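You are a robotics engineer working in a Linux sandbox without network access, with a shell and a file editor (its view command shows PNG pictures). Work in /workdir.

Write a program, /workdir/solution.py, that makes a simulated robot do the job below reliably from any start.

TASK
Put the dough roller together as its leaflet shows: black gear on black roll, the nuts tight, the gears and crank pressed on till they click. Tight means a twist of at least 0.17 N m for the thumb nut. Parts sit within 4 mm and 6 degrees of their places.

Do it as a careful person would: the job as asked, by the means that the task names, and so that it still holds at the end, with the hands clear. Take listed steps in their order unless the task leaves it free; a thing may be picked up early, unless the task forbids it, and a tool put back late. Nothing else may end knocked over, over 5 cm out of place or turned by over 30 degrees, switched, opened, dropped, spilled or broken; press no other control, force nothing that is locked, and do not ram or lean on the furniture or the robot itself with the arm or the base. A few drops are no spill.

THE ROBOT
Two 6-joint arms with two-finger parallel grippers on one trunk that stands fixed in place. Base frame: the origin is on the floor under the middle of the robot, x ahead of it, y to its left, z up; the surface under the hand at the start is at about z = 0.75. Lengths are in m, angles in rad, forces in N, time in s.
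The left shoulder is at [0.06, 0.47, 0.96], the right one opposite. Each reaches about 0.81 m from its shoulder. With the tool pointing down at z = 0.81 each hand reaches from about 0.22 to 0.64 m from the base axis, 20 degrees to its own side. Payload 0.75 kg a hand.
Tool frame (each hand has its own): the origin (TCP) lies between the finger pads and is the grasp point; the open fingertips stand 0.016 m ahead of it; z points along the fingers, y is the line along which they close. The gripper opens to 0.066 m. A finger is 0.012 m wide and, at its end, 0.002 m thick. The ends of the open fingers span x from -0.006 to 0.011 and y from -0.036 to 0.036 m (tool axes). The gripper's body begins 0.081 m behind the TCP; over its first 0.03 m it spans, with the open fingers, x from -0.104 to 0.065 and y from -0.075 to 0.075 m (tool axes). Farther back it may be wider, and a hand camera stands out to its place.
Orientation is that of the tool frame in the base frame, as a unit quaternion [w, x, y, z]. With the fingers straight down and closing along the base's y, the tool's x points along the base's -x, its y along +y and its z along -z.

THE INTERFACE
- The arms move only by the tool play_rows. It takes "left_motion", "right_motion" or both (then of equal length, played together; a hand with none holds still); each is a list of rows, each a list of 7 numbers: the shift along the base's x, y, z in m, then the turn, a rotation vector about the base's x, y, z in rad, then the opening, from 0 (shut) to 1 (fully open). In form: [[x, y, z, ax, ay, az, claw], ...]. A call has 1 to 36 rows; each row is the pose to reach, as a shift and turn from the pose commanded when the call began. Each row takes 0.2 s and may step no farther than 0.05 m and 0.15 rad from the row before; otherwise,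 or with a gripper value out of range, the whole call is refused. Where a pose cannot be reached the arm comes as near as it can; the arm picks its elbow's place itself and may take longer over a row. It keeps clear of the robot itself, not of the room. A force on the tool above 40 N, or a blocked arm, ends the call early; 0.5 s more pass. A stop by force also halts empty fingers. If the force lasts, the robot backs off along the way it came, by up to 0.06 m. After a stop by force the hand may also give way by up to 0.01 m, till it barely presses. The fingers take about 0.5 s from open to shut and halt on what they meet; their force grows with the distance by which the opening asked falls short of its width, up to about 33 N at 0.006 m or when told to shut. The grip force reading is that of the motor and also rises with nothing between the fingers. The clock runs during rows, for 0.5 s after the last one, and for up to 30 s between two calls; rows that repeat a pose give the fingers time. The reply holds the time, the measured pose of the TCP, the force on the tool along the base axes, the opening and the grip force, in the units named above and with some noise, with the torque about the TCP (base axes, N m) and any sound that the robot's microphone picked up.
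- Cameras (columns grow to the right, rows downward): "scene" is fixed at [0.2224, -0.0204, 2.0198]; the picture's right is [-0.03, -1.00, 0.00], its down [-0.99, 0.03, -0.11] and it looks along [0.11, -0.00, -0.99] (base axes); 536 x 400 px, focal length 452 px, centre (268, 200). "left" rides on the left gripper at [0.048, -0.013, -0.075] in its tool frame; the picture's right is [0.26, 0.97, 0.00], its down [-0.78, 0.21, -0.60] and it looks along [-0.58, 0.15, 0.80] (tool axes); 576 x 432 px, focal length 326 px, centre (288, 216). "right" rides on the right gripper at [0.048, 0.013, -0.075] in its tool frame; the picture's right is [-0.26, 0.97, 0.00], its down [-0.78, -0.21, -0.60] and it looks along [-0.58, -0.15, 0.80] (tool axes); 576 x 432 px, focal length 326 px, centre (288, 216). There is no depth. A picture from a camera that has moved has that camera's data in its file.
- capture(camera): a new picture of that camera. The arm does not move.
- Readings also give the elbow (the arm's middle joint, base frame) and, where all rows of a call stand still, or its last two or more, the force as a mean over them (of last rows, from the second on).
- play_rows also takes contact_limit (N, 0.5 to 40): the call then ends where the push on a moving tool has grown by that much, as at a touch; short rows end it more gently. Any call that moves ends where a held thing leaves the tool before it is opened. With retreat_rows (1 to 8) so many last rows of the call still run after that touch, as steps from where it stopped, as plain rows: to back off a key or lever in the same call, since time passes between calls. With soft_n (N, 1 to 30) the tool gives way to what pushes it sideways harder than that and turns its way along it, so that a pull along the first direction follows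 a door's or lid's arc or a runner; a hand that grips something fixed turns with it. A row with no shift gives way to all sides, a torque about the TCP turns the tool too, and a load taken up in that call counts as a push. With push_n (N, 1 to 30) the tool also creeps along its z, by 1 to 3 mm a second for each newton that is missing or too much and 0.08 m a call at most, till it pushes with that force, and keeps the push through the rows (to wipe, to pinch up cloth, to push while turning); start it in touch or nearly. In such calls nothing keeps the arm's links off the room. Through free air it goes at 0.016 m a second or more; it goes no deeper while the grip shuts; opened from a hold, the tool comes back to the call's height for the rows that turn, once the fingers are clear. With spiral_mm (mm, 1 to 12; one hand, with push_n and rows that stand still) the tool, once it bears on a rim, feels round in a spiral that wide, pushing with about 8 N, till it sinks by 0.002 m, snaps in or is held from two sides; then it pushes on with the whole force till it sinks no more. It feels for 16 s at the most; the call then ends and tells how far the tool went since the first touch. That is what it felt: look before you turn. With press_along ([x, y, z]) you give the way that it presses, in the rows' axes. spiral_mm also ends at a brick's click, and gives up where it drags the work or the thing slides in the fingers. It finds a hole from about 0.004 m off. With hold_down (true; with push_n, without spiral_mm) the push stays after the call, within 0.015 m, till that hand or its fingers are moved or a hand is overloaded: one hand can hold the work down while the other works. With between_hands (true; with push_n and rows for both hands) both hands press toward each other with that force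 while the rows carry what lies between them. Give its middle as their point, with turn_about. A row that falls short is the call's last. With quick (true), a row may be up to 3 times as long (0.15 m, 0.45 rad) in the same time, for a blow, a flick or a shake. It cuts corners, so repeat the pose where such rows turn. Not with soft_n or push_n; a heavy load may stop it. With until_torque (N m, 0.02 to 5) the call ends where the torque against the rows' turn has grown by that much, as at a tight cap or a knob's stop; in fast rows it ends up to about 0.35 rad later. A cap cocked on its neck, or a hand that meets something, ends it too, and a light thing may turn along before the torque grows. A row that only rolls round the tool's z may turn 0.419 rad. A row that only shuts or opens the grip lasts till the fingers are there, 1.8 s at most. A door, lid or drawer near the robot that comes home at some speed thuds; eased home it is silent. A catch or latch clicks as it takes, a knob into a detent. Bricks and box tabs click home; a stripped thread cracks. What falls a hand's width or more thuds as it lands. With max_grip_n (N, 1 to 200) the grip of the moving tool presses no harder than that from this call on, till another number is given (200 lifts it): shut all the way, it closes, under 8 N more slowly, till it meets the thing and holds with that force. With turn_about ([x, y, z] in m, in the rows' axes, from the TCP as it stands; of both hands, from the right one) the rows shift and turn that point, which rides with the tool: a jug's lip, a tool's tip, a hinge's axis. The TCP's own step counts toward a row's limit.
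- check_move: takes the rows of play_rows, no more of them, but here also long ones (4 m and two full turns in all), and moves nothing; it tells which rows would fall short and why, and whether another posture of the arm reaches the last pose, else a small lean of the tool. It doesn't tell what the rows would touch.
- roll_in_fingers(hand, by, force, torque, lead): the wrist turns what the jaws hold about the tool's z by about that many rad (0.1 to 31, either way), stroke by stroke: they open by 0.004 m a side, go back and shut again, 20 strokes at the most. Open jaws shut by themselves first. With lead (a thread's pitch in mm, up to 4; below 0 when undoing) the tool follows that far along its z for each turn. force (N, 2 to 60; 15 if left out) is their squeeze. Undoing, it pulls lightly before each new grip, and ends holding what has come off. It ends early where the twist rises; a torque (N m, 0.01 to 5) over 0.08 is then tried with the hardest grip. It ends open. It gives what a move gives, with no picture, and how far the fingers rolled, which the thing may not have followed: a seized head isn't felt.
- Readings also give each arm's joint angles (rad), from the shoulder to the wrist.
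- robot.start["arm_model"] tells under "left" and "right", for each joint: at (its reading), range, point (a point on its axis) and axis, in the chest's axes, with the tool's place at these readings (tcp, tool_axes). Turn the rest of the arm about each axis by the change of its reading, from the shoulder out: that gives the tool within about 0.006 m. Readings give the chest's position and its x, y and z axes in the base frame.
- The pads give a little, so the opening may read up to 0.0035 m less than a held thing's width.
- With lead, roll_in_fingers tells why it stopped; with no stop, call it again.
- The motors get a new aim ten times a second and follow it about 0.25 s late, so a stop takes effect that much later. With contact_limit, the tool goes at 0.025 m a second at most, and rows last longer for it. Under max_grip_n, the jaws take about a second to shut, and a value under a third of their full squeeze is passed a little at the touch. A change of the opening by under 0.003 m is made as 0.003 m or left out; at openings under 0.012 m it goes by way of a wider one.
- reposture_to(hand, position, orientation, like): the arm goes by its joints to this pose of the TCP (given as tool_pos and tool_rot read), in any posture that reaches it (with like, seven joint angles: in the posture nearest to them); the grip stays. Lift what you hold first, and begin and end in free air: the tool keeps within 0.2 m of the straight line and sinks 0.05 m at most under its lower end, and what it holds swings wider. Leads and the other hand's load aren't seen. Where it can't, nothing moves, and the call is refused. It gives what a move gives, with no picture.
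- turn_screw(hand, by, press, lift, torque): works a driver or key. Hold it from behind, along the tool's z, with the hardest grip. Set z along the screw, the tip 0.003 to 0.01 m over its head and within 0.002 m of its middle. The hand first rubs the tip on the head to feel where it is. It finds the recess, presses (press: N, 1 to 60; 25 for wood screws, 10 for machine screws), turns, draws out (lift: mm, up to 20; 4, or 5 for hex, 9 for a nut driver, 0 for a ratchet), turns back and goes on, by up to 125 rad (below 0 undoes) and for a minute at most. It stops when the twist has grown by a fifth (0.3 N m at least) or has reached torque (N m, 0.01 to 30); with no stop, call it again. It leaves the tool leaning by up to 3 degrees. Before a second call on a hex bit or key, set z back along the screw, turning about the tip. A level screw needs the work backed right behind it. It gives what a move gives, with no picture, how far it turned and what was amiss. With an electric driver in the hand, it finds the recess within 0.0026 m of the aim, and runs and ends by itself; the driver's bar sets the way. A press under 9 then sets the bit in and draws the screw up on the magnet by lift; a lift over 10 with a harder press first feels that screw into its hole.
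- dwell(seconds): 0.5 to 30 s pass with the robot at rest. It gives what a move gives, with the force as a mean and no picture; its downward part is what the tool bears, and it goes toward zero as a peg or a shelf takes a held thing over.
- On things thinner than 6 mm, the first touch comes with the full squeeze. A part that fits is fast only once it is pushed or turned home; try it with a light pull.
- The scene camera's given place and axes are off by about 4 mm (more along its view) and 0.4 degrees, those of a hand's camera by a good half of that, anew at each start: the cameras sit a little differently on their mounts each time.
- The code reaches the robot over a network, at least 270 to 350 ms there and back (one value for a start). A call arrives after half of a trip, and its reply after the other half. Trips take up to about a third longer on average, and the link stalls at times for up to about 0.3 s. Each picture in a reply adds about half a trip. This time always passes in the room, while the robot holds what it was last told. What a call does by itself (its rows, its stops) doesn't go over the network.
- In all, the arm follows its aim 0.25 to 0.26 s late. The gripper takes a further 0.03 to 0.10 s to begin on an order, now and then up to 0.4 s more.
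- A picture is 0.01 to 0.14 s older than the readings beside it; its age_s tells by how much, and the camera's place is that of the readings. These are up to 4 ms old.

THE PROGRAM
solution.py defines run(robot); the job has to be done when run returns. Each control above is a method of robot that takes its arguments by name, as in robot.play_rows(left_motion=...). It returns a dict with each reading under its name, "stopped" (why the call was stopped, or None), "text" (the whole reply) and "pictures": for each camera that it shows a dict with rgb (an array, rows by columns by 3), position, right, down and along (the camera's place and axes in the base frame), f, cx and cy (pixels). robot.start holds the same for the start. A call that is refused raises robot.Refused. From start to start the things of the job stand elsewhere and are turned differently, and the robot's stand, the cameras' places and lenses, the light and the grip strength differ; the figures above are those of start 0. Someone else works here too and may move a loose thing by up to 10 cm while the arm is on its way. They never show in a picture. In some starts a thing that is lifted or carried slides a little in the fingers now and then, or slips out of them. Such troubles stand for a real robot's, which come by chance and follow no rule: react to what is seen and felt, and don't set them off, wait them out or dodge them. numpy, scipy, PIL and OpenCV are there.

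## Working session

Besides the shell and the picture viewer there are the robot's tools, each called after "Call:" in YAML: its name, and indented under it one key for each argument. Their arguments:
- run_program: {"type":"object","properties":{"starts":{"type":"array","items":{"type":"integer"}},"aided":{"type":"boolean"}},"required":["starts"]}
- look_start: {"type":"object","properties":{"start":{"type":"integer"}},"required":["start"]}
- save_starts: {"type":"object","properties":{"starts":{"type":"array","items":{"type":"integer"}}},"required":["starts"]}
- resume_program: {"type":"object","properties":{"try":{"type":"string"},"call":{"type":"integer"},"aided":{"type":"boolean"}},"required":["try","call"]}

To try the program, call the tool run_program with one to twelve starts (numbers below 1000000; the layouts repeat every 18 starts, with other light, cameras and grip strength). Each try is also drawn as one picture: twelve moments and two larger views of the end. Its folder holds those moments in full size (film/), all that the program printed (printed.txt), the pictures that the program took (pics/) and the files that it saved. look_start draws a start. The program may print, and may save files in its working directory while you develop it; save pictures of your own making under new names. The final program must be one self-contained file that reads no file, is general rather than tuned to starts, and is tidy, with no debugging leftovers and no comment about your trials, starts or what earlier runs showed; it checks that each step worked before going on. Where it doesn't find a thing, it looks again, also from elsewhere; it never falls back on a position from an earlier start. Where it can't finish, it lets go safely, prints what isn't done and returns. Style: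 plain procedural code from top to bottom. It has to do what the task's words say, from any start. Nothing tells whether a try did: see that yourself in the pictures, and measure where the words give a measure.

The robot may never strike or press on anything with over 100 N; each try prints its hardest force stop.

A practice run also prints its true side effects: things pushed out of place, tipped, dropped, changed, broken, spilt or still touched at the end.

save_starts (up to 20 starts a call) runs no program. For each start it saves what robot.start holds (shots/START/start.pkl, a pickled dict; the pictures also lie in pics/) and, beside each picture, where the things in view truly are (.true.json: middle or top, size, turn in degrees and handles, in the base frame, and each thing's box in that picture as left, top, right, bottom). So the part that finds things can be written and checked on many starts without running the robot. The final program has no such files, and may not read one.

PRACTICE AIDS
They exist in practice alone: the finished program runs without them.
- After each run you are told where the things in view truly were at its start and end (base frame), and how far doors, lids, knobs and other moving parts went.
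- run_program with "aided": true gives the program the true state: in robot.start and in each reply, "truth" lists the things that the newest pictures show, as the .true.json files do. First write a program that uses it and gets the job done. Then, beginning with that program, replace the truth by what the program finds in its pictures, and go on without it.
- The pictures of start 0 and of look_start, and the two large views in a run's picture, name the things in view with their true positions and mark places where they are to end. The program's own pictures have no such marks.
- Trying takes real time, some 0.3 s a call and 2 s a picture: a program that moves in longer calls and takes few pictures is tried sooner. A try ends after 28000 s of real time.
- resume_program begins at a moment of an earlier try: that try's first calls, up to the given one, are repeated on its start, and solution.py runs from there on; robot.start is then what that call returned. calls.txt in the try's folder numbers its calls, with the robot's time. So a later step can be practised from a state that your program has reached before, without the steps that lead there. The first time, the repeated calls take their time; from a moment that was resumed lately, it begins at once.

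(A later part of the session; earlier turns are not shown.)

```bash
cd /workdir && cat src/80_fitting.py
```

```text
# ---------------------------------------------------------------- putting parts into their seats

NUT_TWIST = 0.3
WRIST_END = 2.7


def move_frame(T):
    """The frame has been shifted, and with it all that is mounted on it."""
    frame = things_named('frame')[0]
    shift = lying_at(T[:3, 3], np.arctan2(T[1, 0], T[0, 0])) @ inv(lying_at(frame['T'][:3, 3], np.arctan2(frame['T'][1, 0], frame['T'][0, 0])))
    for thing in [frame] + [step['thing'] for step in STEPS if step['thing']]:
        thing['T'] = shift @ thing['T']


def fit_frame(views, others=()):
    """The frame in some views: where it is believed to be or, if that fits clearly better, shifted."""
    frame = things_named('frame')[0]
    fits = [fit(views, frame['shape'], frame['T'], belief([spread, spread, 0.0003, 0.001, 0.001, 5 * spread]), reaches, all_but(frame) + list(others), 2)
            for spread, reaches in ((0.001, (10, 7, 5, 3, 2)), (0.008, (26, 18, 12, 8, 5, 3, 2)))]
    steady, moved = (found['edges'] @ found['counts'] / (found['counts'].sum() + 20) for found in fits)
    found = fits[int(moved > steady + 0.03)]
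    note('  frame', round(steady, 2), round(moved, 2), found['counts'], difference(found['seen'][-1], frame['T']) * [1000, 1000, 1000, 57, 57, 57])  #dev
    snap('frame', views, frame['shape'], found['seen'], all_but(frame))  #dev
    if max(steady, moved) < 0.22 and found['counts'].sum() > 200:
        frame['lost'] = True
        raise Setback('the frame is not where it was')
    if moved > max(steady + 0.1, 0.55) and found['counts'].sum() > 200 and mismatch(frame['shape'], fits[1]['T'], frame['T']) > 0.008:
        note('FRAME MOVED')  #dev
        move_frame(fits[1]['T'])
    return found


def frame_seen(view):
    """The frame's pose as this view shows it, which takes the arm's remaining error out."""
    found = fit_frame([view])
    return found['seen'][0] if found['edges'][0] > 0.25 and found['counts'][0] > 30 else frame_pose()


def anchor(views, others=()):
    """Sets the cameras' poses right by the frame in their pictures."""
    found = fit_frame(views, others)
    for view, seen, edges, count in zip(views, found['seen'], found['edges'], found['counts']):
        if edges > 0.25 and count > 30:
            view['T'] = frame_pose() @ inv(seen) @ view['T']


def second_look(arm):
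    """One camera tells badly how the held part lies. The other hand's looks from two sides, and the part's pose is corrected."""
    thing, helper, tool = arm['held'], other_arm(arm), tool_of(arm)
    shape, blinded, pad = thing['shape'], is_blinded(arm), apply(tool, (0, 0, 0.01))
    fingers = [solid + EY * arm['width'] / 2 for solid in KINDS['finger']['solids']]
    gripper = dict(shape=make_shape(mirrored(fingers, 1) + [box(*(corners.T.ravel() / MM)) for corners in BODY], 20), T=tool)
    others, thing['T'] = all_but(thing) + [gripper], tool @ thing['in hand']
    views = close_views(helper, marks_of(thing), 2 + blinded, others, [] if blinded else [dict(T=tool @ arm['mount'])])
    park(helper)
    view = look(arm['hand'])
    see_held(arm, view)
    thing['in doubt'] = False
    if not views:
        return
    anchor(views, [gripper])
    own = thing['T'] if blinded else frame_pose() @ inv(frame_seen(view)) @ thing['T']

    def fitted(T, reaches):
        return judge(views, shape, fit(views, shape, T, belief([0.004] * 3 + [0.03] * 3), reaches, others, 0.5), others)
    found = max([fitted(own, reaches) for reaches in ((6, 4, 3, 2), (14, 10, 7, 5, 3, 2))], key=quality_of)
    changes = [np.r_[0, 0, 0, angle * tool[:3, 1]] for angle in (0.12, -0.12, 0.25, -0.25, 0.4, -0.4, 0.55, -0.55)]
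    changes += [np.r_[tool[:3, [0, 2]] @ slide, 0, 0, 0] for slide in circle(0.006, sides=6)]
    slid = max([fitted(nudged(own, change, pad), (14, 10, 7, 5, 3, 2)) for change in changes], key=quality_of)
    note('  second look', round(found['quality'], 2), round(slid['quality'], 2), found['counts'], found['edges'], *[difference(inv(frame_pose()) @ aligned(shape, f['T'], own), inv(frame_pose()) @ own) * [1000, 1000, 1000, 57, 57, 57] for f in (found, slid)], truth_error(shape, found['T']))  #dev
    found = slid if slid['quality'] > found['quality'] + 0.04 + min(12 * mismatch(shape, slid['T'], found['T']), 0.1) else found
    snap('second', views, shape, found['seen'], others)  #dev
    if found['quality'] > 0.3 and found['counts'].sum() > max(25, 20 * (mismatch(shape, found['T'], own) / MM - 2)):
        change = inv(own) @ aligned(shape, found['T'], own)
        thing.update({'in hand': thing['in hand'] @ change, 'correction': thing['correction'] @ change})


def leading_point(shape, T, way):
    """The middle of the side of a part that goes in first."""
    corners = apply(T, shape['corners'])
    return T[:3, 3] + way * np.max((corners - T[:3, 3]) @ way)


def left_to_go(arm, T, way):
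    return (T[:3, 3] - (tool_of(arm) @ arm['held']['in hand'])[:3, 3]) @ way


def seat_seen(arm, place, step):
    """Looks at the held part and the frame. Returns the pose of the seat (place, in the frame's axes) and the way in."""
    view = look(arm['hand'])
    see_held(arm, view)
    frame = frame_pose() if is_blinded(arm) else frame_seen(view)
    return frame @ place, frame[:3, :3] @ step['way']


def hover(arm, place, step, height, within=0.4 * MM):
    """Lines the held part up with its seat, at a height before it. While its pose is in doubt it keeps a little farther off,
    and the other hand looks at it."""
    thing = arm['held']
    for _ in range(5):
        T, way = seat_seen(arm, place, step)
        aloft = shifted(T, -way * (height + 0.005 * thing['in doubt']))
        tool = tool_for(arm, aloft)
        far = miss(arm, tool)
        if far > 0.003:
            glide(arm, tool, 0.006)
        if thing['in doubt']:
            second_look(arm)
            check_hold(arm, place)
            continue
        line_up(arm, tool, leading_point(thing['shape'], aloft, way), way, min(thing['shape']['radius'], 0.05), within)
        if far < 15 * within:
            break
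    return T, way


def check_hold(arm, place):
    """Makes sure that the hand will have room at the seat, with the part as it now lies in the fingers."""
    if hand_room(tool_for(arm, frame_pose() @ place)[None], arm['held']['grasp']['opening'], obstacles())[0] < -0.0015:
        raise Setback(f"the {arm['held']['shape']['name']} has turned too far in the fingers")


def come_before(arm, hold, place, step):
    """Carries the held part to where it is still clear of the frame, and lines it up there."""
    T, way, cloud = frame_pose() @ place, frame_pose()[:3, :3] @ step['way'], obstacles()
    check_hold(arm, place)
    height = step['entry'] + 0.013
    q = nearest_posture(arm, tool_for(arm, shifted(T, -way * height)), hold['q'])
    while clearance(arm, q, arm['width'], cloud)[0] < 0.009 and height < step['entry'] + 0.05:
        if not np.any(np.abs(postures(arm, tool_for(arm, shifted(T, -way * (height + 0.005))))[0] - q).max(1) < 0.5):
            break
        height += 0.005
        q = nearest_posture(arm, tool_for(arm, shifted(T, -way * height)), q)
    travel(arm, q)
    if height > step['entry'] + 0.014:
        hover(arm, place, step, height, 0.8 * MM)


def rub(arm, T, way, radius):
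    """Takes the held part round its way in, in a small loop made with the light joints, while it bears gently along the way."""
    shape, along = arm['held']['shape'], np.outer(way, way)
    centre = nearest_posture(arm, tool_for(arm, shifted(T, -way * left_to_go(arm, T, way))), arm['q'])
    point = leading_point(shape, tool_of(arm) @ arm['held']['in hand'], way)
    J, outward = jacobian(arm, centre, point), unit(np.cross(way, point - arm['shoulder']))
    weights = np.block([[np.eye(3), 0 * along], [0 * along, min(shape['radius'], 0.05) * (0.35 * np.eye(3) + 0.65 * along)]])
    angles = np.linspace(0, 2 * np.pi, 17)[:, None]
    ring = np.cos(angles) * outward + np.sin(angles) * np.cross(way, outward)
    loop = np.c_[radius * ring, np.sin(3 * angles) * way * min(0.4 * radius / shape['radius'], 0.03)]
    A = weights @ J
    qs = centre + np.linalg.solve(A.T @ A + np.diag([1e-5, 10, 2e-3, 1e-5, 1e-5, 1e-5]), A.T @ weights @ loop.T).T
    ways = np.clip(np.diff(np.vstack([centre, qs]), axis=0) / 0.0006, -1, 1) * (1, 0, 1, 1, 1, 1)
    ways[0, 2] = 0
    aims = resting_aim(arm, qs) + 0.9 * ways * friction_band(arm, centre) + GIVE * ((4 * way + 0.6 * np.cross(way, ring)) @ J[:3])
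    play({arm['hand']: np.vstack([aims, resting_aim(arm, qs[-1]) + GIVE * (4 * way @ J[:3])])})


def feel_in(arm, T, way, end, enough):
    """Slides the held part on till it is so far from its seat (end), in short steps that keep any touch gentle.
    Where it is held up farther out than is enough, it is rubbed round the spot till it slips in."""
    radii, lead, left, rubbed_at = [], 0, left_to_go(arm, T, way), np.inf
    log = []  #dev
    while left > end and not has_lost(arm):
        stride = np.clip(left - end + 0.001, 0.0025, 0.0035)
        follow(arm, straight(arm, tool_for(arm, shifted(T, -way * (left - stride - lead))), 0.0018), hold=1)
        gone = left - left_to_go(arm, T, way)
        lead = np.clip(lead + 0.5 * (stride - gone), -0.002, 0.002)
        log.append(where(arm, T, way))  #dev
        if gone < 0.35 * stride:
            if left < rubbed_at - 0.004:
                radii, rubbed_at = [0.003, 0.0022, 0.0013], left
            if left - gone < enough or not radii:
                break
            rub(arm, T, way, radii.pop())
            lead /= 2
            log.append('R' + where(arm, T, way))  #dev
        left = left_to_go(arm, T, way)
    note('  feel', ' '.join(log))  #dev


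def enter(arm, place, step, entry, end, enough):
    """Puts the held part in from a height (entry) and looks whether it has come far enough. Returns the seat's pose and the way in."""
    across = np.eye(3)[np.abs(step['way']) < 0.5]
    for attempt, offset in enumerate(np.vstack([np.zeros((3, 2)), circle(0.002, sides=4)]) @ across):
        arm['held']['in doubt'] |= is_blinded(arm) or attempt in (1, 2, 5)
        T, way = hover(arm, shifted(place, offset), step, entry + 0.003)
        feel_in(arm, T, way, end, enough)
        seen, way = seat_seen(arm, place, step)
        note('  entry', step['name'], attempt, round(left_to_go(arm, T, way) * 1000, 1), 'seen', where(arm, seen, way), 'of', enough * 1000)  #dev
        seen = shifted(seen, way * ((T - seen)[:3, 3] @ way) / 2)
        aside = norm(np.cross((seen - tool_of(arm) @ arm['held']['in hand'])[:3, 3], way))
        if left_to_go(arm, seen, way) < enough + min(attempt + 1, 3) * 0.5 * MM and aside < 0.005:
            return seen, way
        glide(arm, shifted(tool_of(arm), -way * max(entry + 0.004 - left_to_go(arm, seen, way), 0.005)), 0.005)
    raise Setback(f"the {step['name']} does not go in")


def start_in(arm, place, step, started):
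    """Brings the held part as far as it goes without force. The cover passes the nuts and the gears a little aside."""
    name, entry = step['name'], 0.008 if started else step['entry']
    if started and name in FASTENED:
        return seat_seen(arm, place, step)
    if name in PRESSED:
        return enter(arm, place, step, entry, entry - 0.009, entry - 0.006)
    if name == 'nut':
        return enter(arm, place, step, entry, 0.003, 0.009)
    if name == 'cover':
        return enter(arm, shifted(place, 0.0025 * EX), step, entry, 0.0105, 0.0125)
    return enter(arm, place, step, entry, -0.004, 0.003)


def lower_cover(arm, T, way):
    """Leans the cover's outer wall on the boss that guides it and slides it down."""
    T = shifted(T, -0.004 * T[:3, 0])
    glide(arm, tool_for(arm, shifted(T, -way * 0.0105)))
    feel_in(arm, T, way, -0.004, 0.003)
    return True


def bed_in(arm, T, way):
    """Rubs the tray on the base, so that it drops between the ridges that hold it."""
    rub(arm, T, way, 0.0025)
    note('  bedded', where(arm, T, way))  #dev
    return True


def press_on(arm, T, way):
    """Presses a gear or the crank along its shaft till it snaps home. The joints are aimed so that the push is straight."""
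    SOUNDS.clear()
    force, left = 0, left_to_go(arm, T, way)
    for _ in range(40):
        stride = 0.008 if left > 0.012 else 0.003
        aims = aims_along(arm, straight(arm, tool_for(arm, shifted(T, -way * (left - stride))), 0.002))[0]
        play({arm['hand']: aims + GIVE * (way @ jacobian(arm, arm['q'], T[:3, 3] - way * left)[:3]) * force})
        gone, left = left - left_to_go(arm, T, way), left_to_go(arm, T, way)
        note('  press', force, 'left', round(left * 1000, 1), felt(arm), difference(tool_of(arm), tool_for(arm, shifted(T, -way * left))) * [1000, 1000, 1000, 57, 57, 57])  #dev
        if any('snap' in sound or 'click' in sound for sound in SOUNDS):
            return True
        if force > 42 or left < -0.012 or has_lost(arm):
            break
        force = force + 4 if gone < 0.4 * stride else max(force - 2 * (gone > stride), 0)
    return False


def tighten(arm):
    """Turns on in small steps with the full grip. Returns whether the twist rose to what a tight nut takes."""
    set_fingers(arm, 0, max_grip_n=200)
    twists = [0]
    for turned in range(16):
        reply = spin(arm, 0.06 if twists[-1] < 0.18 else 0.03)
        twists.append(-np.array(reply[arm['hand'] + '_torque']) @ tool_of(arm)[:3, 2])
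        note('   twist', round(twists[-1], 2), round(arm['q'][5], 3))  #dev
        if twists[-1] > NUT_TWIST or (turned > 3 and twists[-1] < 0.11):
            break
    return max(twists) > NUT_TWIST - 0.05


def over_stud(arm, T, way):
    """The tool's pose for turning a nut, rolled as it now is. The fingertips stay above the bar's rib."""
    R = tool_of(arm)[:3, :3]
    return pose(T[:3, 3] - way * (0.0095 + TIP), turn(np.cross(R[:, 2], way)) @ R)


def open_round_nut(arm, T, way):
    set_fingers(arm, 0.0315, max_grip_n=200)
    if miss(arm, over_stud(arm, T, way)) > 0.0018:
        glide(arm, over_stud(arm, T, way), 0.004, 0.0015)


def screw_on(arm, T, way):
    """Runs a nut down its stud with strokes of the wrist, the last ones slowly, and tightens it."""
    if not is_along_stud(arm['held']['grasp']):
        return False
    turned = 0
    for _ in range(14):
        set_fingers(arm, 0, max_grip_n=15)
        if arm['width'] < 0.019:
            break
        before = arm['q'][5] * arm['side']
        stopped = spin(arm, max(WRIST_END - 0.6 - before, 0.01), 0.17 if turned > 29.5 else 0.41, until_torque=0.12)['stopped']
        turned += arm['q'][5] * arm['side'] - before
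        note('  stroke', round(turned, 1), bool(stopped), in_frame(arm), felt(arm))  #dev
        if stopped and norm(np.cross((T - tool_of(arm))[:3, 3], way)) > 0.003:
            open_round_nut(arm, T, way)
        if (stopped or turned > 36 or arm['held'].get('started')) and tighten(arm):
            return True
        open_round_nut(arm, T, way)
        spin(arm, -WRIST_END - arm['q'][5] * arm['side'])
    return False


def drive_home(arm, T, way, name):
    """Finishes what was started. Returns whether it felt right; the part stays where it is in any case."""
    finish = press_on if name in PRESSED else {'nut': screw_on, 'cover': lower_cover, 'tray': bed_in}.get(name)
    try:
        return not finish or finish(arm, T, way)
    except TROUBLES:
        note('SETBACK in finishing', trouble())  #dev
        return False


def is_seated(step, offset):
    """Whether a part is in its place. The rolls have some end play, which the gears and the crank share; the tray has play too,
    but must lie flat. A nut's lean can't be told, and the crank turns freely."""
    name = step['name']
    play = 0.003 * (name in PRESSED or 'roll' in name)
    shift = offset[:3] - np.clip(offset[0], -play, play) * EX
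    if name == 'tray':
        return norm(shift[:2]) < 0.0042 and abs(shift[2]) < 0.002 and norm(offset[3:5]) < 0.02 and abs(offset[5]) < 0.075
    return norm(shift[:2]) < 0.003 and abs(shift[2]) < 0.0028 and (name == 'nut' or norm(offset[3 + (name == 'crank'):]) < 0.075)


def check_seat(arm, thing, step):
    """Measures how a part sits in the frame. Returns its offset from its place (a shift and a turn in the frame's axes),
    or None if it is not clearly seen there. A poor fit is held against all other ways in which the part might lie."""
    shape, others, views = thing['shape'], all_but(thing), [look(arm['hand'])]
    home = aligned(shape, frame_pose() @ step['T'], thing['T'])
    clear = 0.33 if step['name'] == 'nut' else max(0.48 - 0.05 * step['checks'], 0.33)
    step['checks'] += 1

    def fitted(T, spreads, reaches):
        prior = belief(spreads, frame_pose()[:3, :3])
        return judge(views, shape, fit(views, shape, T, prior, reaches, others, 0.5), others)
    for count in (1, 2):
        views += close_views(arm, marks_of(thing), count, others, views)
        anchor(views)
        free = max([fitted(T, [0.004] * 3 + [0.08] * 3, (12, 8, 6, 4, 3, 2)) for T in (home, thing['T'])], key=quality_of)
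        slid = shifted(home, np.clip(free['T'][:3, 3] - home[:3, 3], -0.004, 0.004) * (1, 1, 0))
        seated = max([fitted(T, [0.002, 0.002, 0.0005, 0.005, 0.005, 0.02], (5, 4, 3, 2)) for T in (home, slid)], key=quality_of)
        found = free if free['quality'] > seated['quality'] + 0.04 else seated
        if found['quality'] < 0.56 and step['name'] != 'nut':
            otherwise = examine(views, shape, apply(home, shape['middle']), 0.008 + 0.3 * shape['radius'], others)
            note('  otherwise', round(otherwise['quality'], 2), otherwise['quality'] and truth_error(shape, otherwise['T']))  #dev
            found = otherwise if otherwise['quality'] > found['quality'] + 0.08 else found
        T = aligned(shape, found['T'], home)
        offset = difference(inv(frame_pose()) @ T, inv(frame_pose()) @ home)
        note('  seat', round(seated['quality'], 2), round(free['quality'], 2), found['counts'], offset * [1000, 1000, 1000, 57, 57, 57], 'truth', truth_seat(step))  #dev
        snap('seat', views[-count - 1:], shape, [T] * (count + 1), others)  #dev
        if found['quality'] > clear + 0.07 and is_seated(step, offset):
            break
    if found['quality'] < clear:
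        return None
    thing.update(T=T, views=views)
    return offset
```

```bash
cd /workdir && cat src/77_pushing.py src/90_job.py
```

```text
# ---------------------------------------------------------------- pushing a part to where it can be gripped

SHUT = dict(opening=0, width=0)
YAWS = np.radians(np.arange(-180, 180, 10))


def shut_hand_at(arm, tip):
    """A random pose of the shut hand with its tip at a spot, leaning outward as a far reach needs it."""
    out = tip - arm['shoulder']
    R = turns(2, np.arctan2(out[1], out[0]) + RNG.normal(0, 0.3)) @ turns(1, np.pi - RNG.uniform(0, 1.05)) @ turns(2, np.pi * RNG.integers(2))
    return pose(tip - R @ (0.003, 0, TIP), R)


def first_touch(tool, points, way):
    """How far along a way from this pose the shut hand is when it first touches some points, and the point that it touches."""
    local, distances = apply(inv(tool), points), np.arange(-0.04, 0.02, 0.001)
    shifts = distances[:, None, None] * (way @ tool[:3, :3])
    close = np.flatnonzero(hand_gap(local - shifts[4::8], 0).min(0) < 0.005)
    gaps = hand_gap(local[close] - shifts, 0)
    k = np.argmax(gaps.min(1, initial=1) < 0.0005)
    return (distances[k], points[close[gaps[k].argmin()]]) if k else (np.nan, None)


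def would_skid(thing, touch, way):
    """Whether fingertips that bear on this spot of a part would slide off it rather than draw it along."""
    shape = thing['shape']
    normal = thing['T'][:3, :3] @ shape['normal'][norm(shape['skin'] - apply(inv(thing['T']), touch)).argmin()]
    return normal @ unit(EZ - 0.4 * unit(way)) < 0.89


def stroke(arm, thing, points, feet, way, from_above):
    """A random stroke of the shut hand that slides a part this way: a push from behind, which turns it too, or a draw with the
    fingertips bearing on it from above. Returns the hand's poses, the part's track and how doubtful it is; None if it is of no use."""
    tip, toward = points[RNG.integers(len(points))], -EZ if from_above else unit(way)
    tool = shut_hand_at(arm, tip)
    if tip[2] < floor_under(tip[None])[0] + (0.002 if from_above else 0.005) or not np.isfinite(postures(arm, tool)).any():
        return None
    near = nearby(points, tip[None], 0.04)
    distance, touch = first_touch(tool, near, toward)
    if touch is None or from_above and (norm(touch - tip - toward * distance) > 0.006 or would_skid(thing, touch, way)):
        return None
    foot = touch + unit(way) * 0.6 * (touch[2] - floor_under(touch[None])[0])
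    tipping = max(0.004 - cv2.pointPolygonTest(feet, tuple(foot[:2] / MM), True) * MM, 0)
    spread, track = 0.85 * feet.reshape(-1, 2).std(0) * MM, [thing['T']]
    for share in np.arange(6) / 6:
        lever_arm = (touch + share * way - apply(track[-1], thing['shape']['middle'])) * (1, 1, 0) * (not from_above)
        swing = np.cross(lever_arm, way / 6) / (spread @ spread + lever_arm @ lever_arm + 1e-5)
        track.append(nudged(track[-1], np.r_[way / 6, swing], touch + share * way))
    turned, tool = difference(track[-1], track[0])[5], shifted(tool, toward * distance)
    errors = np.array([np.cross(unit(way), EZ), unit(way)]) * 0.006 if from_above else np.array([np.cross(toward, EZ), 0.6 * EZ]) * 0.004
    if abs(turned) < 1.1:
        return dict(arm=arm, touching=tool, first=shifted(tool, -0.008 * toward), last=shifted(tool, way), toward=toward,
                    force=(1.5 * unit(way) - 5 * EZ) * from_above, track=np.array(track), turned=turned,
                    doubt=150 * tipping + 0.5 * abs(turned) + 8 * norm(way) + from_above * (thing.get('skids', 0) / 2 + 0.3 - 4 * norm(way)),
                    misses=lambda: np.array([first_touch(shifted(tool, error), near, toward)[0] for error in np.vstack([errors, -errors])]))


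def hindrance(placed, start, tree):
    """For sets of a part's points, the gap to other things and whether the part would have had to climb a step or leave the table."""
    gaps = np.minimum(tree.query(placed, distance_upper_bound=0.05)[0], placed[..., 1] - TABLE['right']).min(-1)
    climbing = floor_under(placed + 0.002 * unit(placed - start + 1e-9)) > np.maximum(start[:, 2] - 0.001, floor_under(start) + 0.001)
    return gaps, (climbing | ~on_table(placed, 0.01)).any(-1)


def reach_to(placed):
    return np.min([norm((placed.mean(-2) - arm['shoulder'])[..., :2]) for arm in ARMS.values()], 0)


def is_open(track, points, tree):
    placed = np.array([apply(T, points) for T in track])
    gaps, stuck = hindrance(placed[1:], placed[0], tree)
    return gaps.min() > min(tree.query(placed[0])[0].min() - 0.0005, 0.006) and not stuck.any() and reach_to(placed[-1]) < max(reach_to(placed[0]), 0.715)


def way_left(points, tree):
    """For a part shifted by whole centimetres, how far it still has to slide, round what is in its way, to lie well within reach and in the open."""
    placed = points + np.dstack([*np.mgrid[-30:31, -30:31], np.zeros((61, 61))])[:, :, None] * 0.01
    gaps, stuck = hindrance(placed, points, tree)
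    tolls = 0.06 * (stuck | (gaps < 0.004)) + 0.02 * (reach_to(placed) > 0.71)
    left = np.where((reach_to(placed) < 0.54) & (gaps > 0.025) & ~stuck, 0, 9.0)
    for _ in range(70):
        left = np.minimum(left, ndimage.grey_erosion(left, structure=-0.01 * np.hypot(*np.mgrid[-1:2, -1:2])) + tolls)
    return left


def turn_left(thing, grasps):
    """For a part turned on the spot by each of YAWS, how far it still has to turn to lie well for some hand."""
    places = [nudged(thing['T'], np.r_[0, 0, 0, yaw * EZ], middle_of(thing)) for yaw in YAWS]
    costs = (site(places, -0.045 * EZ, grasps)['least'] + [grasp['cost'] for grasp in grasps]).min((1, 2))
    costs = np.minimum(ndimage.maximum_filter1d(costs, 3, mode='wrap'), costs + 3)
    good = YAWS[costs < min(costs.min() + 2, 99)]
    return np.abs((YAWS[:, None] - good + np.pi) % (2 * np.pi) - np.pi).min(1, initial=np.pi)


def is_sound(option, cloud):
    """Whether the arm can make a stroke, and the fingers meet the part squarely even if they are a little off."""
    option['q'], end = (stance(option['arm'], option[end], SHUT, -0.035 * EZ, cloud, 0.003)[1] for end in ('first', 'last'))
    if option['q'] is None or end is None or np.abs(option['q'] - end).max() > 1.2:
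        return False
    misses = option['misses']()
    return bool(np.all(np.abs(misses[::2]) < 0.0045) and np.all(misses < 0.008))


def strokes_for(thing, cloud):
    """Many strokes that slide a part along an open way, those with the most gain and the least doubt first."""
    shape, tree, options = thing['shape'], cKDTree(cloud), []
    points = apply(thing['T'], cloud_of(shape))
    heights = heights_of(points)
    feet = cv2.convexHull((points[heights < heights.min() + 0.003, :2] / MM).astype(np.float32))
    left, to_turn = way_left(evenly(points, 100), tree), turn_left(thing, grasps_of(shape))
    arms = [arm for arm in ARMS.values() if norm((points - arm['shoulder'])[:, :2]).min() < 0.75]
    for arm, from_above in [(arm, k % 2 == 0) for arm in arms for k in range(4400)]:
        way = turns(2, RNG.uniform(0, 2 * np.pi))[0] * RNG.uniform(0.02, 0.11 if from_above else 0.085)
        option = stroke(arm, thing, points, feet, way, from_above)
        if option and is_open(option['track'], evenly(cloud_of(shape), 150), tree):
            shift = apply(option['track'][-1], shape['middle']) - middle_of(thing)
            gain = np.clip(left[30, 30] - ndimage.map_coordinates(left, 30 + 100 * shift[:2, None], order=1)[0], -0.04, norm(shift))
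            gain += 0.1 * (np.interp(0, YAWS, to_turn) - np.interp(option['turned'], YAWS, to_turn))
            options.append(dict(option, gain=gain, doubt=option['doubt'] - 25 * gain))
    return sorted(options, key=lambda option: option['doubt'])[:500]


def best_stroke(thing):
    """The stroke after which a part is easy to pick up or, if it takes more than one, that with the most gain."""
    cloud, grasps = obstacles(thing), grasps_of(thing['shape'])
    options = strokes_for(thing, cloud)
    onward = next((option for option in options if is_sound(option, cloud)), None)
    if not onward:
        raise Setback(f"no way to take hold of the {thing['shape']['name']}")
    ends = site([option['track'][-1] for option in options], -0.045 * EZ, grasps, np.array([option['doubt'] for option in options]))
    goal = staging(thing['shape'], grasps, cloud)
    while True:
        cost, holds = cheapest_way(ends, None, goal, grasps, cloud)
        note('  strokes', len(options), round(float(cost), 1), round(onward['gain'] * 1000), round(onward['doubt'], 1))  #dev
        if not holds or cost > 8 and onward['gain'] > 0.025:
            return onward
        if is_sound(options[holds[0]['place']], cloud):
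            return options[holds[0]['place']]
        ends['least'][holds[0]['place']] = np.inf


def push_free(thing):
    """Slides or turns a part that can't be gripped as it lies."""
    best = best_stroke(thing)
    arm, first, last = best['arm'], best['first'], best['last']
    clear = shifted(last, -0.006 * best['toward'])
    note('PUSH', thing['shape']['name'], arm['hand'], 'drag' * bool(best['force'].any()), difference(best['track'][-1], thing['T']) * [1000, 1000, 1000, 57, 57, 57], first[:3, 2], apply(inv(thing['T']), apply(first, (0.003, 0, TIP))) * 1000)  #dev
    park(other_arm(arm))
    arm['claw'] = 0.0
    travel(arm, straight(arm, shifted(first, 0.035 * EZ), 0.02, best['q'])[-1])
    glide(arm, shifted(first, 0.004 * EZ), 0.008, 0.002)
    for tool, bearing in ((first, 0), (best['touching'], EZ), (last, 1)):
        follow(arm, straight(arm, tool, 0.0035), force=bearing * best['force'])
        note('  pushing', difference(tool_of(arm), tool)[:3] * 1000, felt(arm))  #dev
    thing.update(T=best['track'][-1], views=[], skids=thing.get('skids', 0) + int(tool_of(arm)[2, 3] < last[2, 3] - 0.007))
    for tool, step in ((clear, 0.004), (shifted(clear, 0.03 * EZ), 0.008)):
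        follow(arm, straight(arm, tool, step))


# ---------------------------------------------------------------- the job

def easiest_part(steps):
    """The part to fetch next for one of these seats; one that was left half in comes first."""
    name = steps[0]['name']
    for step in steps:
        if step['thing']:
            return step['thing']
    if not any(thing['state'] == 'loose' for thing in things_named(name)):
        take_stock(look_round(), 0.3)
    things = [thing for thing in things_named(name) if thing['state'] == 'loose']
    if not things:
        raise Setback(f'no {name} is to be seen')
    return things[0] if len(things) == 1 else min(things, key=lambda thing: min(plan(thing, steps)['cost'], 30) + thing.get('setbacks', 0))


def lying_on(points, margin, *ignored):
    """The loose parts that come within a margin of some points."""
    tree = cKDTree(points)
    return [thing for thing in loose_things() if not thing.get('started') and all(thing is not other for other in ignored)
            and tree.query(apply(thing['T'], cloud_of(thing['shape']))[:, :points.shape[1]])[0].min() < margin]


def is_overturned(thing):
    name, ups = thing['shape']['name'], twins_of(thing['shape'])[:, :3, :3] @ thing['T'][2, :3]
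    return name in TOPPLES and np.max(ups @ np.transpose(STANDS[name])) < 0.7


def make_room(thing, steps):
    """Moves aside a loose part that keeps the hand from this one or from its seat; failing that, rights this one or slides it on."""
    spots = np.array([middle_of(thing)] + [(frame_pose() @ step['T'])[:3, 3] for step in steps])
    others = sorted([other for other in loose_things() if other is not thing], key=lambda other: norm(spots - middle_of(other)).min())[:4]
    if plan(thing, steps, others)['cost'] == np.inf:
        return put_aside(thing, apply(frame_pose(), FOOTPRINT), TOPPLES[thing['shape']['name']]) if is_overturned(thing) else push_free(thing)
    for ignored in [[other] for other in others] + [others[:count] for count in range(2, len(others) + 1)]:
        if plan(thing, steps, ignored)['cost'] < np.inf:
            return put_aside(ignored[-1], (spots[:, None] + np.c_[circle(0.06), np.zeros(24)]).reshape(-1, 3))


def review(arm, step, home):
    """Looks how a part sits that was let go at its seat; home tells whether it was felt to get there.
    The step may be done, the part may be left on its way in, which marks it as started, or it lies loose."""
    thing, name = step['thing'], step['name']
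    offset = None if name in PRESSED and home else check_seat(arm, thing, step)
    if offset is None and name in FASTENED and home:
        offset, thing['T'] = np.zeros(6), frame_pose() @ step['T']
    if offset is None:
        thing['started'] = False
    elif (home or name in PRESSED and thing['mounted twice']) and is_seated(step, offset):
        step['done'], thing['state'], thing['started'] = True, 'fixed', False
    elif name in FASTENED:
        thing['started'] = norm(np.cross(offset[:3], step['way'])) < 0.004 and -offset[:3] @ step['way'] < step['entry'] - 0.003
    else:
        thing['started'] = name in ('tray', 'cover') and norm(offset[:3]) < 0.015


def mount(arm, hold, step):
    """Puts the held part into its seat, lets go and checks it."""
    thing, name, started = arm['held'], step['name'], arm['held'].get('started')
    if started:
        place = aligned(thing['shape'], step['T'], inv(frame_pose()) @ thing['T'])
    else:
        place = inv(frame_pose()) @ hold['T']
        come_before(arm, hold, place, step)
    thing['way'] = frame_pose()[:3, :3] @ step['way'] * (step['entry'] + 0.015)
    home = drive_home(arm, *start_in(arm, place, step, started), name)
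    step['thing'], thing['started'], thing['mounted twice'] = thing, name in FASTENED, started
    let_go(arm, thing['grasp']['opening'])
    if name == 'crank':
        call('dwell', seconds=25)
    review(arm, step, home)


def work_on(steps):
    """One carry toward filling one of some seats for the same kind of part."""
    thing = easiest_part(steps)
    for other in lying_on(apply(frame_pose() @ steps[0]['T'], cloud_of(thing['shape'])), 0.003, thing, *things_named(steps[0]['name']))[:1]:
        return put_aside(other, apply(frame_pose(), FOOTPRINT))
    if thing.get('started'):
        steps = [step for step in steps if step['thing'] is thing]
        if thing.pop('setbacks', 0):
            return review(nearer_arm(middle_of(thing)), steps[0], False)
    else:
        inspect(thing)
    way = plan(thing, steps)
    note('PLAN', steps[0]['name'], round(float(way['cost']), 1), *(way['cost'] < np.inf and (way['start']['arm']['hand'], way['start']['grasp']['point'] * 1000, way['start']['tool'][:3, 2], way['end']['tool'][:3, 2], way['step'] and way['step']['T'][:2, 3] * 1000) or ()))  #dev
    if way['cost'] == np.inf and thing.get('started'):
        raise Setback(f"no way to take hold of the {steps[0]['name']} again")
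    if way['cost'] == np.inf:
        return make_room(thing, steps)
    thing['setbacks'] = thing.get('setbacks', 0) + 1
    if thing['setbacks'] % 3 == 0 and 'way' not in thing and thing['shape']['round_about'] is None:
        return push_free(thing)
    arm, step = way['start']['arm'], way['step']
    pick(thing, way['start'])
    thing['setbacks'] = 0
    for other in steps:
        other['thing'] = thing if thing.get('started') else None
    if not step:
        way['start']['grasp']['cost'] += 0.2
        return set_down(arm, way['end'])
    keep(cam='state', state=state(), call=NOW['calls'], tag='picked')  #dev
    mount(arm, way['end'], step)
    note('STEP', step['name'], 'done' if step['done'] else 'NOT DONE')  #dev
    keep(cam='state', state=state(), call=NOW['calls'], tag=step['name'])  #dev


def withdraw(arm):
    """Takes a hand out of a tight spot: a held part back along its way in, an empty hand back along its fingers."""
    thing = arm['held']
    if thing and not thing.get('started'):
        way, qs = way_out(thing), [arm['q']]
        for distance in np.arange(0.005, norm(way) + 0.04, 0.005):
            options = postures(arm, shifted(tool_of(arm), -unit(way) * distance))[0]
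            qs += [q for q in options if np.abs(q - qs[-1]).max() < 0.3][:1]
        tight = np.flatnonzero(clearance(arm, qs, arm['width'], obstacles()) < 0.008)
        if len(tight) and len(qs) > 1:
            follow(arm, qs[1:tight[-1] + 3])
    elif thing or arm['claw'] == 0 or clearance(arm, arm['q'], arm['width'], obstacles())[0] < 0.004:
        let_go(arm, max(arm['width'] + 0.008, 0.02))


def recover():
    """After a setback: frees both hands and, if need be, finds the frame again."""
    for thing in things_named('tray', 'cover'):
        thing['started'] = False
    for arm in ARMS.values():
        for remedy in (check_grip, withdraw, lambda arm: arm['held'] and put_down(arm)):
            try:
                remedy(arm)
            except TROUBLES:
                note('RECOVERY SETBACK', trouble())  #dev
                continue
    if things_named('frame')[0].get('lost'):
        find_frame_again()
        things_named('frame')[0]['lost'] = False


def keep_trying(task, finished, attempts):
    """Repeats a task till it is finished, putting things right after each setback."""
    troubled = False
    for _ in range(attempts):
        try:
            if troubled:
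                recover()
            if finished():
                break
            troubled = any(arm['held'] for arm in ARMS.values())
            if not troubled:
                task()
        except TROUBLES:
            note('SETBACK', trouble())  #dev
            troubled = True
    return finished()


def assemble():
    for name in dict.fromkeys(step['name'] for step in STEPS):
        steps = [step for step in STEPS if step['name'] == name]
        if not keep_trying(lambda: work_on([step for step in steps if not step['done']]), lambda: all(step['done'] for step in steps), 18 + 6 * len(steps)):
            return


def get_ready():
    views = survey()
    if take_stock(views, 0.45):
        take_stock(views + look_round(), 0.3)
    keep(cam='state', state=state(), call=NOW['calls'], tag='surveyed')  #dev
    keep_trying(bring_frame_near, lambda: norm(working_place()[:3, 3] - frame_pose()[:3, 3]) < 0.009, 12)
    keep(cam='state', state=state(), call=NOW['calls'], tag='ready')  #dev


def clear_hands():
    recover()
    for arm in ARMS.values():
        park(arm)


def run(robot):
    LINK['robot'] = robot
    set_up_arms(robot.start)
    try:
        get_ready()
        assemble()
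        clear_hands()
    except TROUBLES as trouble:
        print(f'Stopped: {trouble}.')
    missing = [step['name'] for step in STEPS if not step['done']]
    print('Not done: ' + ', '.join(missing) if missing else 'The dough roller is put together.')
```

```bash
cd /workdir && cat src/60_moving.py src/65_survey.py
```

```text
# ---------------------------------------------------------------- moving the arms
# The joints sag under load and stick within a band of friction. Each move aims past its goal by both, and ends with the
# aim back in the middle of the band, so that the arm stays put. What is still missing is learnt as it goes.

SAG = np.array([0, 3.5, 2.2, 12.6, 3.9, 3.4]) * 1e-3
BAND = np.array([2.6, 11, 4, 2.3, 2.6, 2.2]) * 1e-3
BAND_PER_LOAD = np.array([0, 1.23, 0.72, 0.6, 1.5, 0]) * 1e-3
GIVE = np.array([6.4, 3.5, 2.2, 14, 7.4, 75]) * 1e-3
LINK = {}
SOUNDS = []


class Setback(Exception):
    """Something did not go as planned; the step is to be tried again."""


class Refusal(Setback):
    """The robot did not accept a call, and nothing has moved."""


# A fit to a useless picture may break down with a ValueError, which is a setback like any other.
TROUBLES = (Setback, ValueError)


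def call(control, **arguments):
    try:
        reply = getattr(LINK['robot'], control)(**arguments)
    except LINK['robot'].Refused as refusal:
        raise Refusal(f'{control} was refused: {refusal}')
    take_readings(reply)
    SOUNDS.extend(line for line in reply['text'].split('heard:')[1:])
    return reply


def look(camera):
    return make_view(camera, LINK['robot'].capture(camera=camera)['pictures'][camera])


def tool_of(arm):
    return tool_pose(arm, arm['q'])


def resting_aim(arm, q):
    return q - SAG * gravity_load(arm, q) + arm['trim'].mean(0)


def reposture(arm, aim):
    """Sends the arm by its joints, which also makes its commanded pose known. Returns whether it agreed to go."""
    T = chain(arm, aim)[0]
    x, y, z, w = Rotation.from_matrix(T[:3, :3]).as_quat().tolist()
    try:
        reply = call('reposture_to', hand=arm['hand'], position=T[:3, 3].tolist(), orientation=[w, x, y, z], like=np.insert(aim, 2, 0).tolist())
    except Refusal:
        return False
    arm['aim'] = None if reply['stopped'] else aim
    if reply['stopped']:
        raise Setback(f"stopped: {reply['stopped']}")
    return True


def take_aim(arm):
    """Makes sure that the arm's commanded pose is known; failing all else, it is taken to be where the arm rests."""
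    if arm['aim'] is None and not reposture(arm, resting_aim(arm, arm['q'])):
        arm['aim'] = resting_aim(arm, arm['q'])


def play(aims, **options):
    """Plays lists of joint aims, one list of equal length for each hand that is to move."""
    for hand in aims:
        take_aim(ARMS[hand])
    hands = list(aims)
    both = np.stack([np.vstack([ARMS[hand]['aim'], aims[hand]]) for hand in hands], 1)
    flanges = np.stack([chain(ARMS[hand], both[:, k])[0] for k, hand in enumerate(hands)], 1)
    rows = []
    for k in range(1, len(both)):
        steps = np.array([difference(a, b) for a, b in zip(flanges[k], flanges[k - 1])])
        pieces = int(max(norm(steps[:, :3]).max() / 0.045, norm(steps[:, 3:]).max() / 0.14)) + 1
        rows += list(np.linspace(both[k - 1], both[k], pieces + 1)[1:])
    for first in range(0, len(rows), 36):
        motions, part = {}, np.array(rows[first:first + 36])
        for k, hand in enumerate(hands):
            arm = ARMS[hand]
            origin = chain(arm, arm['aim'])[0]
            motions[hand + '_motion'] = [difference(T, origin).tolist() + [arm['claw']] for T in chain(arm, part[:, k])[0]]
        reply = call('play_rows', **motions, **options)
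        cut_short = reply['stopped'] or 'short' in reply['text']
        for k, hand in enumerate(hands):
            ARMS[hand]['aim'] = None if cut_short else part[-1, k]
        if cut_short:
            break
    return reply


def friction_band(arm, q):
    return BAND + BAND_PER_LOAD * np.abs(gravity_load(arm, q))


def aims_along(arm, qs, hold=2, rest=True):
    """The aims that take the joints through these angles, and the way that each joint goes last."""
    qs = np.reshape(qs, (-1, 6))
    steps = np.diff(np.vstack([arm['q'], qs]), axis=0)
    ways = np.clip(steps * np.sqrt(len(qs)) / 0.0008, -1, 1)
    band = friction_band(arm, qs) + (arm['trim'][1] - arm['trim'][0]) / 2
    aims = resting_aim(arm, qs) + 0.9 * ways * band
    return np.vstack([aims] + [aims[-1]] * hold + [resting_aim(arm, qs[-1])] * rest), ways[-1]


def follow(arm, qs, learning=0.0, hold=2, force=np.zeros(3), **options):
    """Moves through some postures, one a row, bearing with a force on what the tool meets.
    A stretched arm lands by chance, so little is learnt from it."""
    aims, ways = aims_along(arm, qs, hold)
    reply = play({arm['hand']: aims + GIVE * (force @ jacobian(arm, arm['q'], tool_of(arm)[:3, 3])[:3])}, **options)
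    if reply['stopped']:
        raise Setback(f"stopped: {reply['stopped']}")
    missing = np.clip(np.reshape(qs, (-1, 6))[-1] - arm['q'], -0.008, 0.008) * np.interp(arm['q'][2], (0.55, 0.8), (0.1, 1))
    arm['trim'] = np.clip(arm['trim'] + learning * missing * np.array([np.clip(-ways, 0, 1), np.clip(ways, 0, 1)]) ** 2, -0.02, 0.02)
    return reply


def nearest_posture(arm, tool, like):
    """The posture for a tool pose. A pose that lies just too far is reached with the tool leaning a little."""
    leaning = np.r_[0, 0, 0, unit(np.cross(tool[:3, 2], tool[:3, 3] - arm['shoulder']))]
    for lean in np.arange(0, 0.12, 0.004):
        options = postures(arm, nudged(tool, lean * leaning))[0]
        distances = np.where(options[:, 2] > 0.33, np.abs(options - like).max(1), 9)
        if distances.min() < 0.9:
            return options[distances.argmin()]
    raise Setback('out of reach')


def straight(arm, tool, step, start=None):
    """Postures along the straight way to a tool pose."""
    q = arm['q'] if start is None else start
    origin = tool_pose(arm, q)
    change, qs = difference(tool, origin), []
    count = int(max(norm(change[:3]), 0.15 * norm(change[3:])) / step) + 1
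    for share in np.arange(1, count + 1) / count:
        q = nearest_posture(arm, nudged(origin, change * share), q)
        qs.append(q)
    return np.array(qs)


def miss(arm, tool):
    gap = difference(tool, tool_of(arm))
    return max(norm(gap[:3]), 0.08 * norm(gap[3:]))


def glide(arm, tool, step=0.012, within=None):
    """Moves the tool straight through free air and, if asked, corrects till it is within so much of the pose."""
    follow(arm, straight(arm, tool, step), 0.3)
    for _ in range(4):
        if within is None or miss(arm, tool) < within:
            break
        follow(arm, straight(arm, tool, step), 0.5)


def line_up(arm, tool, point, way, size, within=0.4 * MM):
    """Corrects the tool's pose so that a point riding on it lies true across the way. The light joints, which step more
    finely than the shoulder and the elbow, do it alone where they can."""
    along = np.outer(way, way)
    weights = np.block([[np.eye(3) - 0.8 * along, 0 * along], [0 * along, size * (0.35 * np.eye(3) + 0.65 * along)]])
    for attempt in range(8):
        now = tool_of(arm)
        gap = weights @ lever(now[:3, 3], point) @ difference(tool, now)
        if norm(gap) < within * (1 + 0.1 * attempt):
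            break
        for joints in ([0, 3, 4, 5], range(6)):
            J, step = (weights @ jacobian(arm, arm['q'], point))[:, joints], np.zeros(6)
            step[joints] = np.linalg.solve(J.T @ J + 1e-4 * np.eye(len(joints)), J.T @ gap)
            if norm(gap - J @ step[joints]) < 0.8 * within:
                break
        follow(arm, arm['q'] + step, 0.4)
    note('  line_up', attempt, round(norm(gap) * 1000, 2))  #dev


def run_along(arm, corners):
    """Plays a way between postures in rows, with a gentle start and end. Returns whether the arm got there."""
    qs = np.vstack([joint_line(a, b, 0.02)[1:] for a, b in zip([arm['q']] + corners, corners)])
    tools = chain(arm, np.vstack([arm['q'], qs]))[0]
    lengths = np.maximum.reduce([norm(np.diff(tools[:, :3, 3], axis=0)) / 0.036, np.abs(np.diff(np.vstack([arm['q'], qs]), axis=0)).max(1) / 0.14,
                                 np.linalg.norm(np.diff(tools[:, :3, :3], axis=0), axis=(1, 2)) / 0.18])
    progress = np.cumsum(lengths / np.clip(np.minimum(np.cumsum(lengths), np.cumsum(lengths[::-1])[::-1]) / 2 + 0.3, 0, 1))
    qs = qs[np.unique(np.r_[np.searchsorted(progress, np.arange(1, progress[-1])), len(qs) - 1])]
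    stretched = np.abs(qs[:, 4]) < 0.2
    for part in np.split(np.arange(len(qs)), np.flatnonzero(np.diff(stretched)) + 1):
        last = qs[min(part[-1] + stretched[part[0]], len(qs) - 1)]
        if not (stretched[part[0]] and reposture(arm, resting_aim(arm, last))):
            follow(arm, np.vstack([qs[part[:-1]], last]), hold=1)
        if np.abs(arm['q'] - last).max() > 0.06:
            return False
    return True


def travel(arm, goal):
    """Takes the arm through free air to a posture: in rows or, where they fall short, by its joints."""
    arm['trim'] *= 0.7
    for in_rows in (True, False):
        corners = route(arm, goal, max(arm['width'], arm['claw'] * OPEN))
        if corners is None:
            raise Setback('no free way')
        if in_rows and run_along(arm, corners):
            return
    for a, b in zip([arm['q']] + corners, corners):
        if not all(reposture(arm, resting_aim(arm, q)) for q in joint_line(a, b, 0.5)[1:]):
            raise Setback('the arm finds no way')


def spin(arm, angle, step=0.41, **options):
    """Rolls the tool about its own z with the last joint alone."""
    take_aim(arm)
    axis = chain(arm, arm['aim'])[0][:3, 2]
    rows = [[0, 0, 0] + (axis * a).tolist() + [arm['claw']] for a in np.linspace(0, angle, int(abs(angle) / step) + 2)[1:]]
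    reply = call('play_rows', **{arm['hand'] + '_motion': rows}, **options)
    arm['aim'] = None if reply['stopped'] or 'short' in reply['text'] else arm['aim'] + np.eye(6)[5] * angle * arm['side']
    return reply


def set_fingers(arm, width, rows=1, **options):
    arm['claw'] = float(np.clip(width / OPEN, 0, 1))
    take_aim(arm)
    return play({arm['hand']: [arm['aim']] * rows}, **options)


def parking_posture(arm):
    return postures(arm, pose((0.24, -0.44 * arm['side'], 1.1), np.diag([-1.0, 1, -1])))[0, 0]


def park(arm):
    if not arm['held'] and np.abs(arm['q'] - parking_posture(arm)).max() > 0.2:
        travel(arm, parking_posture(arm))


# ---------------------------------------------------------------- looking round

RNG = np.random.default_rng(1)
SIGHTINGS = []
SPOT_IN_PICTURE = unit([0, -0.25, 1])


def viewpoints(arm, targets, distances, steepness, margin, tries=600, lowest=0):
    """Random postures in which the hand's camera looks at one of the targets from free air."""
    azimuth, elevation = RNG.uniform(0, 2 * np.pi, tries), np.radians(RNG.uniform(*steepness, tries))
    R = turns(2, azimuth) @ turns(1, np.pi / 2 + elevation) @ turns(2, RNG.uniform(0, 2 * np.pi, tries))
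    eyes = np.reshape(targets, (-1, 3))[RNG.integers(np.size(targets) // 3, size=tries)] - R[:, :, 2] * RNG.uniform(*distances, (tries, 1))
    tools = poses(eyes, R @ upright_turn(SPOT_IN_PICTURE)) @ inv(arm['mount'])
    qs = postures(arm, tools[(tools[:, 2, :] @ np.c_[hand_points(OPEN), np.ones(120)].T).min(1) > lowest]).reshape(-1, 6)
    qs = qs[(np.abs(qs[:, 4]) > 0.3) & (np.abs(qs[:, 3]) < 1.9) & (qs[:, 2] > 0.45)][:tries // 4]
    return qs[clearance(arm, qs, OPEN, obstacles()[::4]) > margin] if len(qs) else qs


def joint_distance(qs, q):
    return norm((qs - q) * (2, 2, 1.5, 1, 1.5, 0.6))


def visit(arm, qs):
    """Takes a picture from each posture that can be reached, the nearest first."""
    views, qs = [], list(qs)
    park(other_arm(arm))
    while qs:
        try:
            travel(arm, qs.pop(int(joint_distance(np.array(qs), arm['q']).argmin())))
            views.append(look(arm['hand']))
        except Setback:
            pass
    return views


def sharpness_over(view, cells):
    rays = view['T'][:3, 3] - cells
    return in_sight(view, cells) * np.minimum(0.36 / norm(rays), 1) ** 2 * unit(rays)[:, 2] ** 2


def sweep(arm, cells, wanted, count):
    """Pictures that between them show these cells of the table; wanted tells how much each cell still needs."""
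    park(other_arm(arm))
    qs = viewpoints(arm, cells, (0.3, 0.42), (55, 90), 0.025, 1500, 0.93)
    if not len(qs):
        return []
    covers = np.array([sharpness_over(dict(arm['sample view'], T=T), cells) for T in tool_pose(arm, qs) @ arm['mount']])
    chosen = []
    for _ in range(count):
        best = np.argmax(covers @ wanted)
        chosen.append(qs[best])
        wanted *= 1 - 0.75 * covers[best]
        covers[joint_distance(qs, qs[best]) < 0.6] = 0
    return visit(arm, chosen)


def table_cells():
    cells = MAP[::8, ::8].reshape(-1, 3).astype(float)
    return cells[on_table(cells, 0) & (cells[:, 0] < TABLE['near'] + 0.53) & (cells[:, 1] < TABLE['right'] + 1.13)]


def survey():
    """Finds the frame and what stands round it, calibrates both arms on them and returns pictures of the whole table."""
    for arm in ARMS.values():
        reposture(arm, resting_aim(arm, arm['q']) - (0, 0.15, 0, 0, 0, 0))
        reposture(arm, resting_aim(arm, parking_posture(arm)))
    scene = look('scene')
    TABLE.update(right=-0.75)
    frame = find_landmark(scene, 'frame', clues([scene], KINDS['frame'], 1, (), 0.07)[0], 0.06, 36)
    for name, offset, reach in (('rack board', (0, 0.29, 0), 0.11), ('gear board', (0, -0.35, 0), 0.11), ('leaflet', (0.29, -0.04, 0), 0.12)):
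        find_landmark(scene, name, frame['T'][:3, 3] + offset, reach, 26)
    TABLE.update(right=-0.56)
    views = [scene]
    sightings = sightings_of(frame, views, fit(views, frame['shape'], frame['T'], belief(LYING_FLAT), (3, 2), doubt=3))
    for arm in ARMS.values():
        qs = viewpoints(arm, middle_of(frame), (0.27, 0.36), (42, 90), 0.028, 2000, 0.96)
        chosen = [qs[joint_distance(qs, arm['q']).argmin()]]
        while len(chosen) < 6:
            chosen.append(qs[np.min([joint_distance(qs, q) for q in chosen], 0).argmax()])
        seen = visit(arm, chosen)
        find_mount(arm, seen)
        arm['sample view'] = dict(seen[0], image=None, joints=dict(seen[0]['joints']))
        sightings += [sighting for view in seen for sighting in sight_frame(frame, view)]
        views += seen
    calibrate(sightings, views)
    find_table(views)
    cells = table_cells()
    wanted = np.prod([1 - 0.5 * sharpness_over(view, cells) for view in views], 0)
    for arm, count in ((ARMS['right'], 7), (ARMS['left'], 4)):
        views += sweep(arm, cells, wanted, count)
    for reaches in ((8, 6, 4, 3, 2), (3, 2)):
        sightings = []
        for thing in things_named('frame', 'rack board', 'gear board'):
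            sightings += sightings_of(thing, views, fit(views, thing['shape'], thing['T'], belief(LYING_FLAT), reaches, all_but(thing), 3))
        calibrate(sightings, views)
    find_table(views)
    SIGHTINGS.extend(sightings)
    return views


def look_round(centre=None, radius=0.0):
    """New pictures of the whole table, or of what lies within a radius of a spot."""
    cells = table_cells()
    cells = cells if centre is None else cells[norm(cells - centre) < radius]
    wanted, views = np.ones(len(cells)), []
    for arm in ARMS.values() if centre is None else [nearer_arm(centre)]:
        arm['claw'] = 1.0
        views += sweep(arm, cells, wanted, 6 if centre is None else 4) if len(cells) else []
    return views


PARTS = {'cover': 1, 'guard': 1, 'block': 2, 'bar': 2, 'idler roll': 1, 'drive roll': 1, 'black gear': 1, 'white gear': 1, 'crank': 1,
         'nut': 4, 'tray': 1, 'chute': 1}


def take_stock(views, least):
    """Adds the parts that the views show to the known things. Returns the names of those still missing."""
    for name, count in PARTS.items():
        missing = count - len(things_named(name))
        for found in find(views, name, missing) if missing else ():
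            note('stock', name, round(found['quality'], 2), truth_error(KINDS[name], found['T']))  #dev
            if found['quality'] > least:
                THINGS.append(dict(shape=KINDS[name], T=settled(KINDS[name], found['T']), state='loose', views=[]))
    return [name for name, count in PARTS.items() if len(things_named(name)) < count]


def nearer_arm(spot):
    return min(ARMS.values(), key=lambda arm: norm(spot - arm['shoulder']))


def close_views(arm, points, count, others, taken=()):
    """Pictures of some points from near by, each from another side than the pictures already taken."""
    spot = points.mean(0)
    radius = norm(points - spot).max()
    park(other_arm(arm))
    arm['claw'] = 1.0
    for farther in (0, 0.06, 0.12):
        qs = viewpoints(arm, spot, (0.11 + 0.8 * radius + farther, 0.16 + 1.6 * radius + farther), (32, 82), 0.016, 1600)
        if len(qs) > 12:
            break
    qs = qs[np.argsort(joint_distance(qs, arm['q']))[:50]]
    cameras = tool_pose(arm, qs) @ arm['mount']
    rays = cameras[:, :3, 3] - spot
    merits = np.array([unblocked(dict(arm['sample view'], T=T), points, others).mean() ** 2 for T in cameras]) / norm(rays)
    merits *= (0.5 + unit(rays)[:, 2]) / (1 + 0.15 * joint_distance(qs, arm['q']))
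    sides, chosen = [unit(view['T'][:3, 3] - spot) for view in taken], []
    while len(chosen) < min(count, len(qs)):
        k = np.argmax(merits * np.prod([np.minimum(norm(unit(rays) - side) / 0.7, 1) for side in sides], 0))
        chosen.append(qs[k])
        sides.append(unit(rays[k]))
    return visit(arm, chosen)


def marks_of(thing):
    return apply(thing['T'], thing['shape']['edge'][evenly(np.arange(len(thing['shape']['edge'])), 24)])


def inspect(thing):
    """Looks closely at a loose part to learn how it lies. If it is no longer there, it is searched for."""
    shape, others = thing['shape'], all_but(thing)
    for attempt in range(4):
        arm, views = nearer_arm(middle_of(thing)), []
        for count in (2, 1):
            views += close_views(arm, marks_of(thing), count, others, views)
            found = examine(views, shape, middle_of(thing), 0.008 + 0.3 * shape['radius'], others, [thing['T']])
            note('inspect', shape['name'], round(found['quality'], 2), found['quality'] and truth_error(shape, found['T']))  #dev
            found['quality'] and snap('inspect', found['views'], shape, found['seen'])  #dev
            if not 0.25 < found['quality'] < 0.6:
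                break
        if found['quality'] > 0.45 - 0.03 * attempt:
            thing.update(T=settled(shape, found['T']), views=found['views'])
            return
        search(thing, look_round(middle_of(thing), 0.14) if attempt == 0 else look_round())
    raise Setback(f"the {shape['name']} is not to be found")


def search(thing, views):
    """Looks for a part that is no longer where it was."""
    for found in find(views, thing['shape']['name'], 1, all_but(thing)):
        note('search', thing['shape']['name'], round(found['quality'], 2), truth_error(thing['shape'], found['T']))  #dev
        if found['quality'] > 0.3:
            thing['T'] = settled(thing['shape'], found['T'])
            thing.pop('way', None)
```

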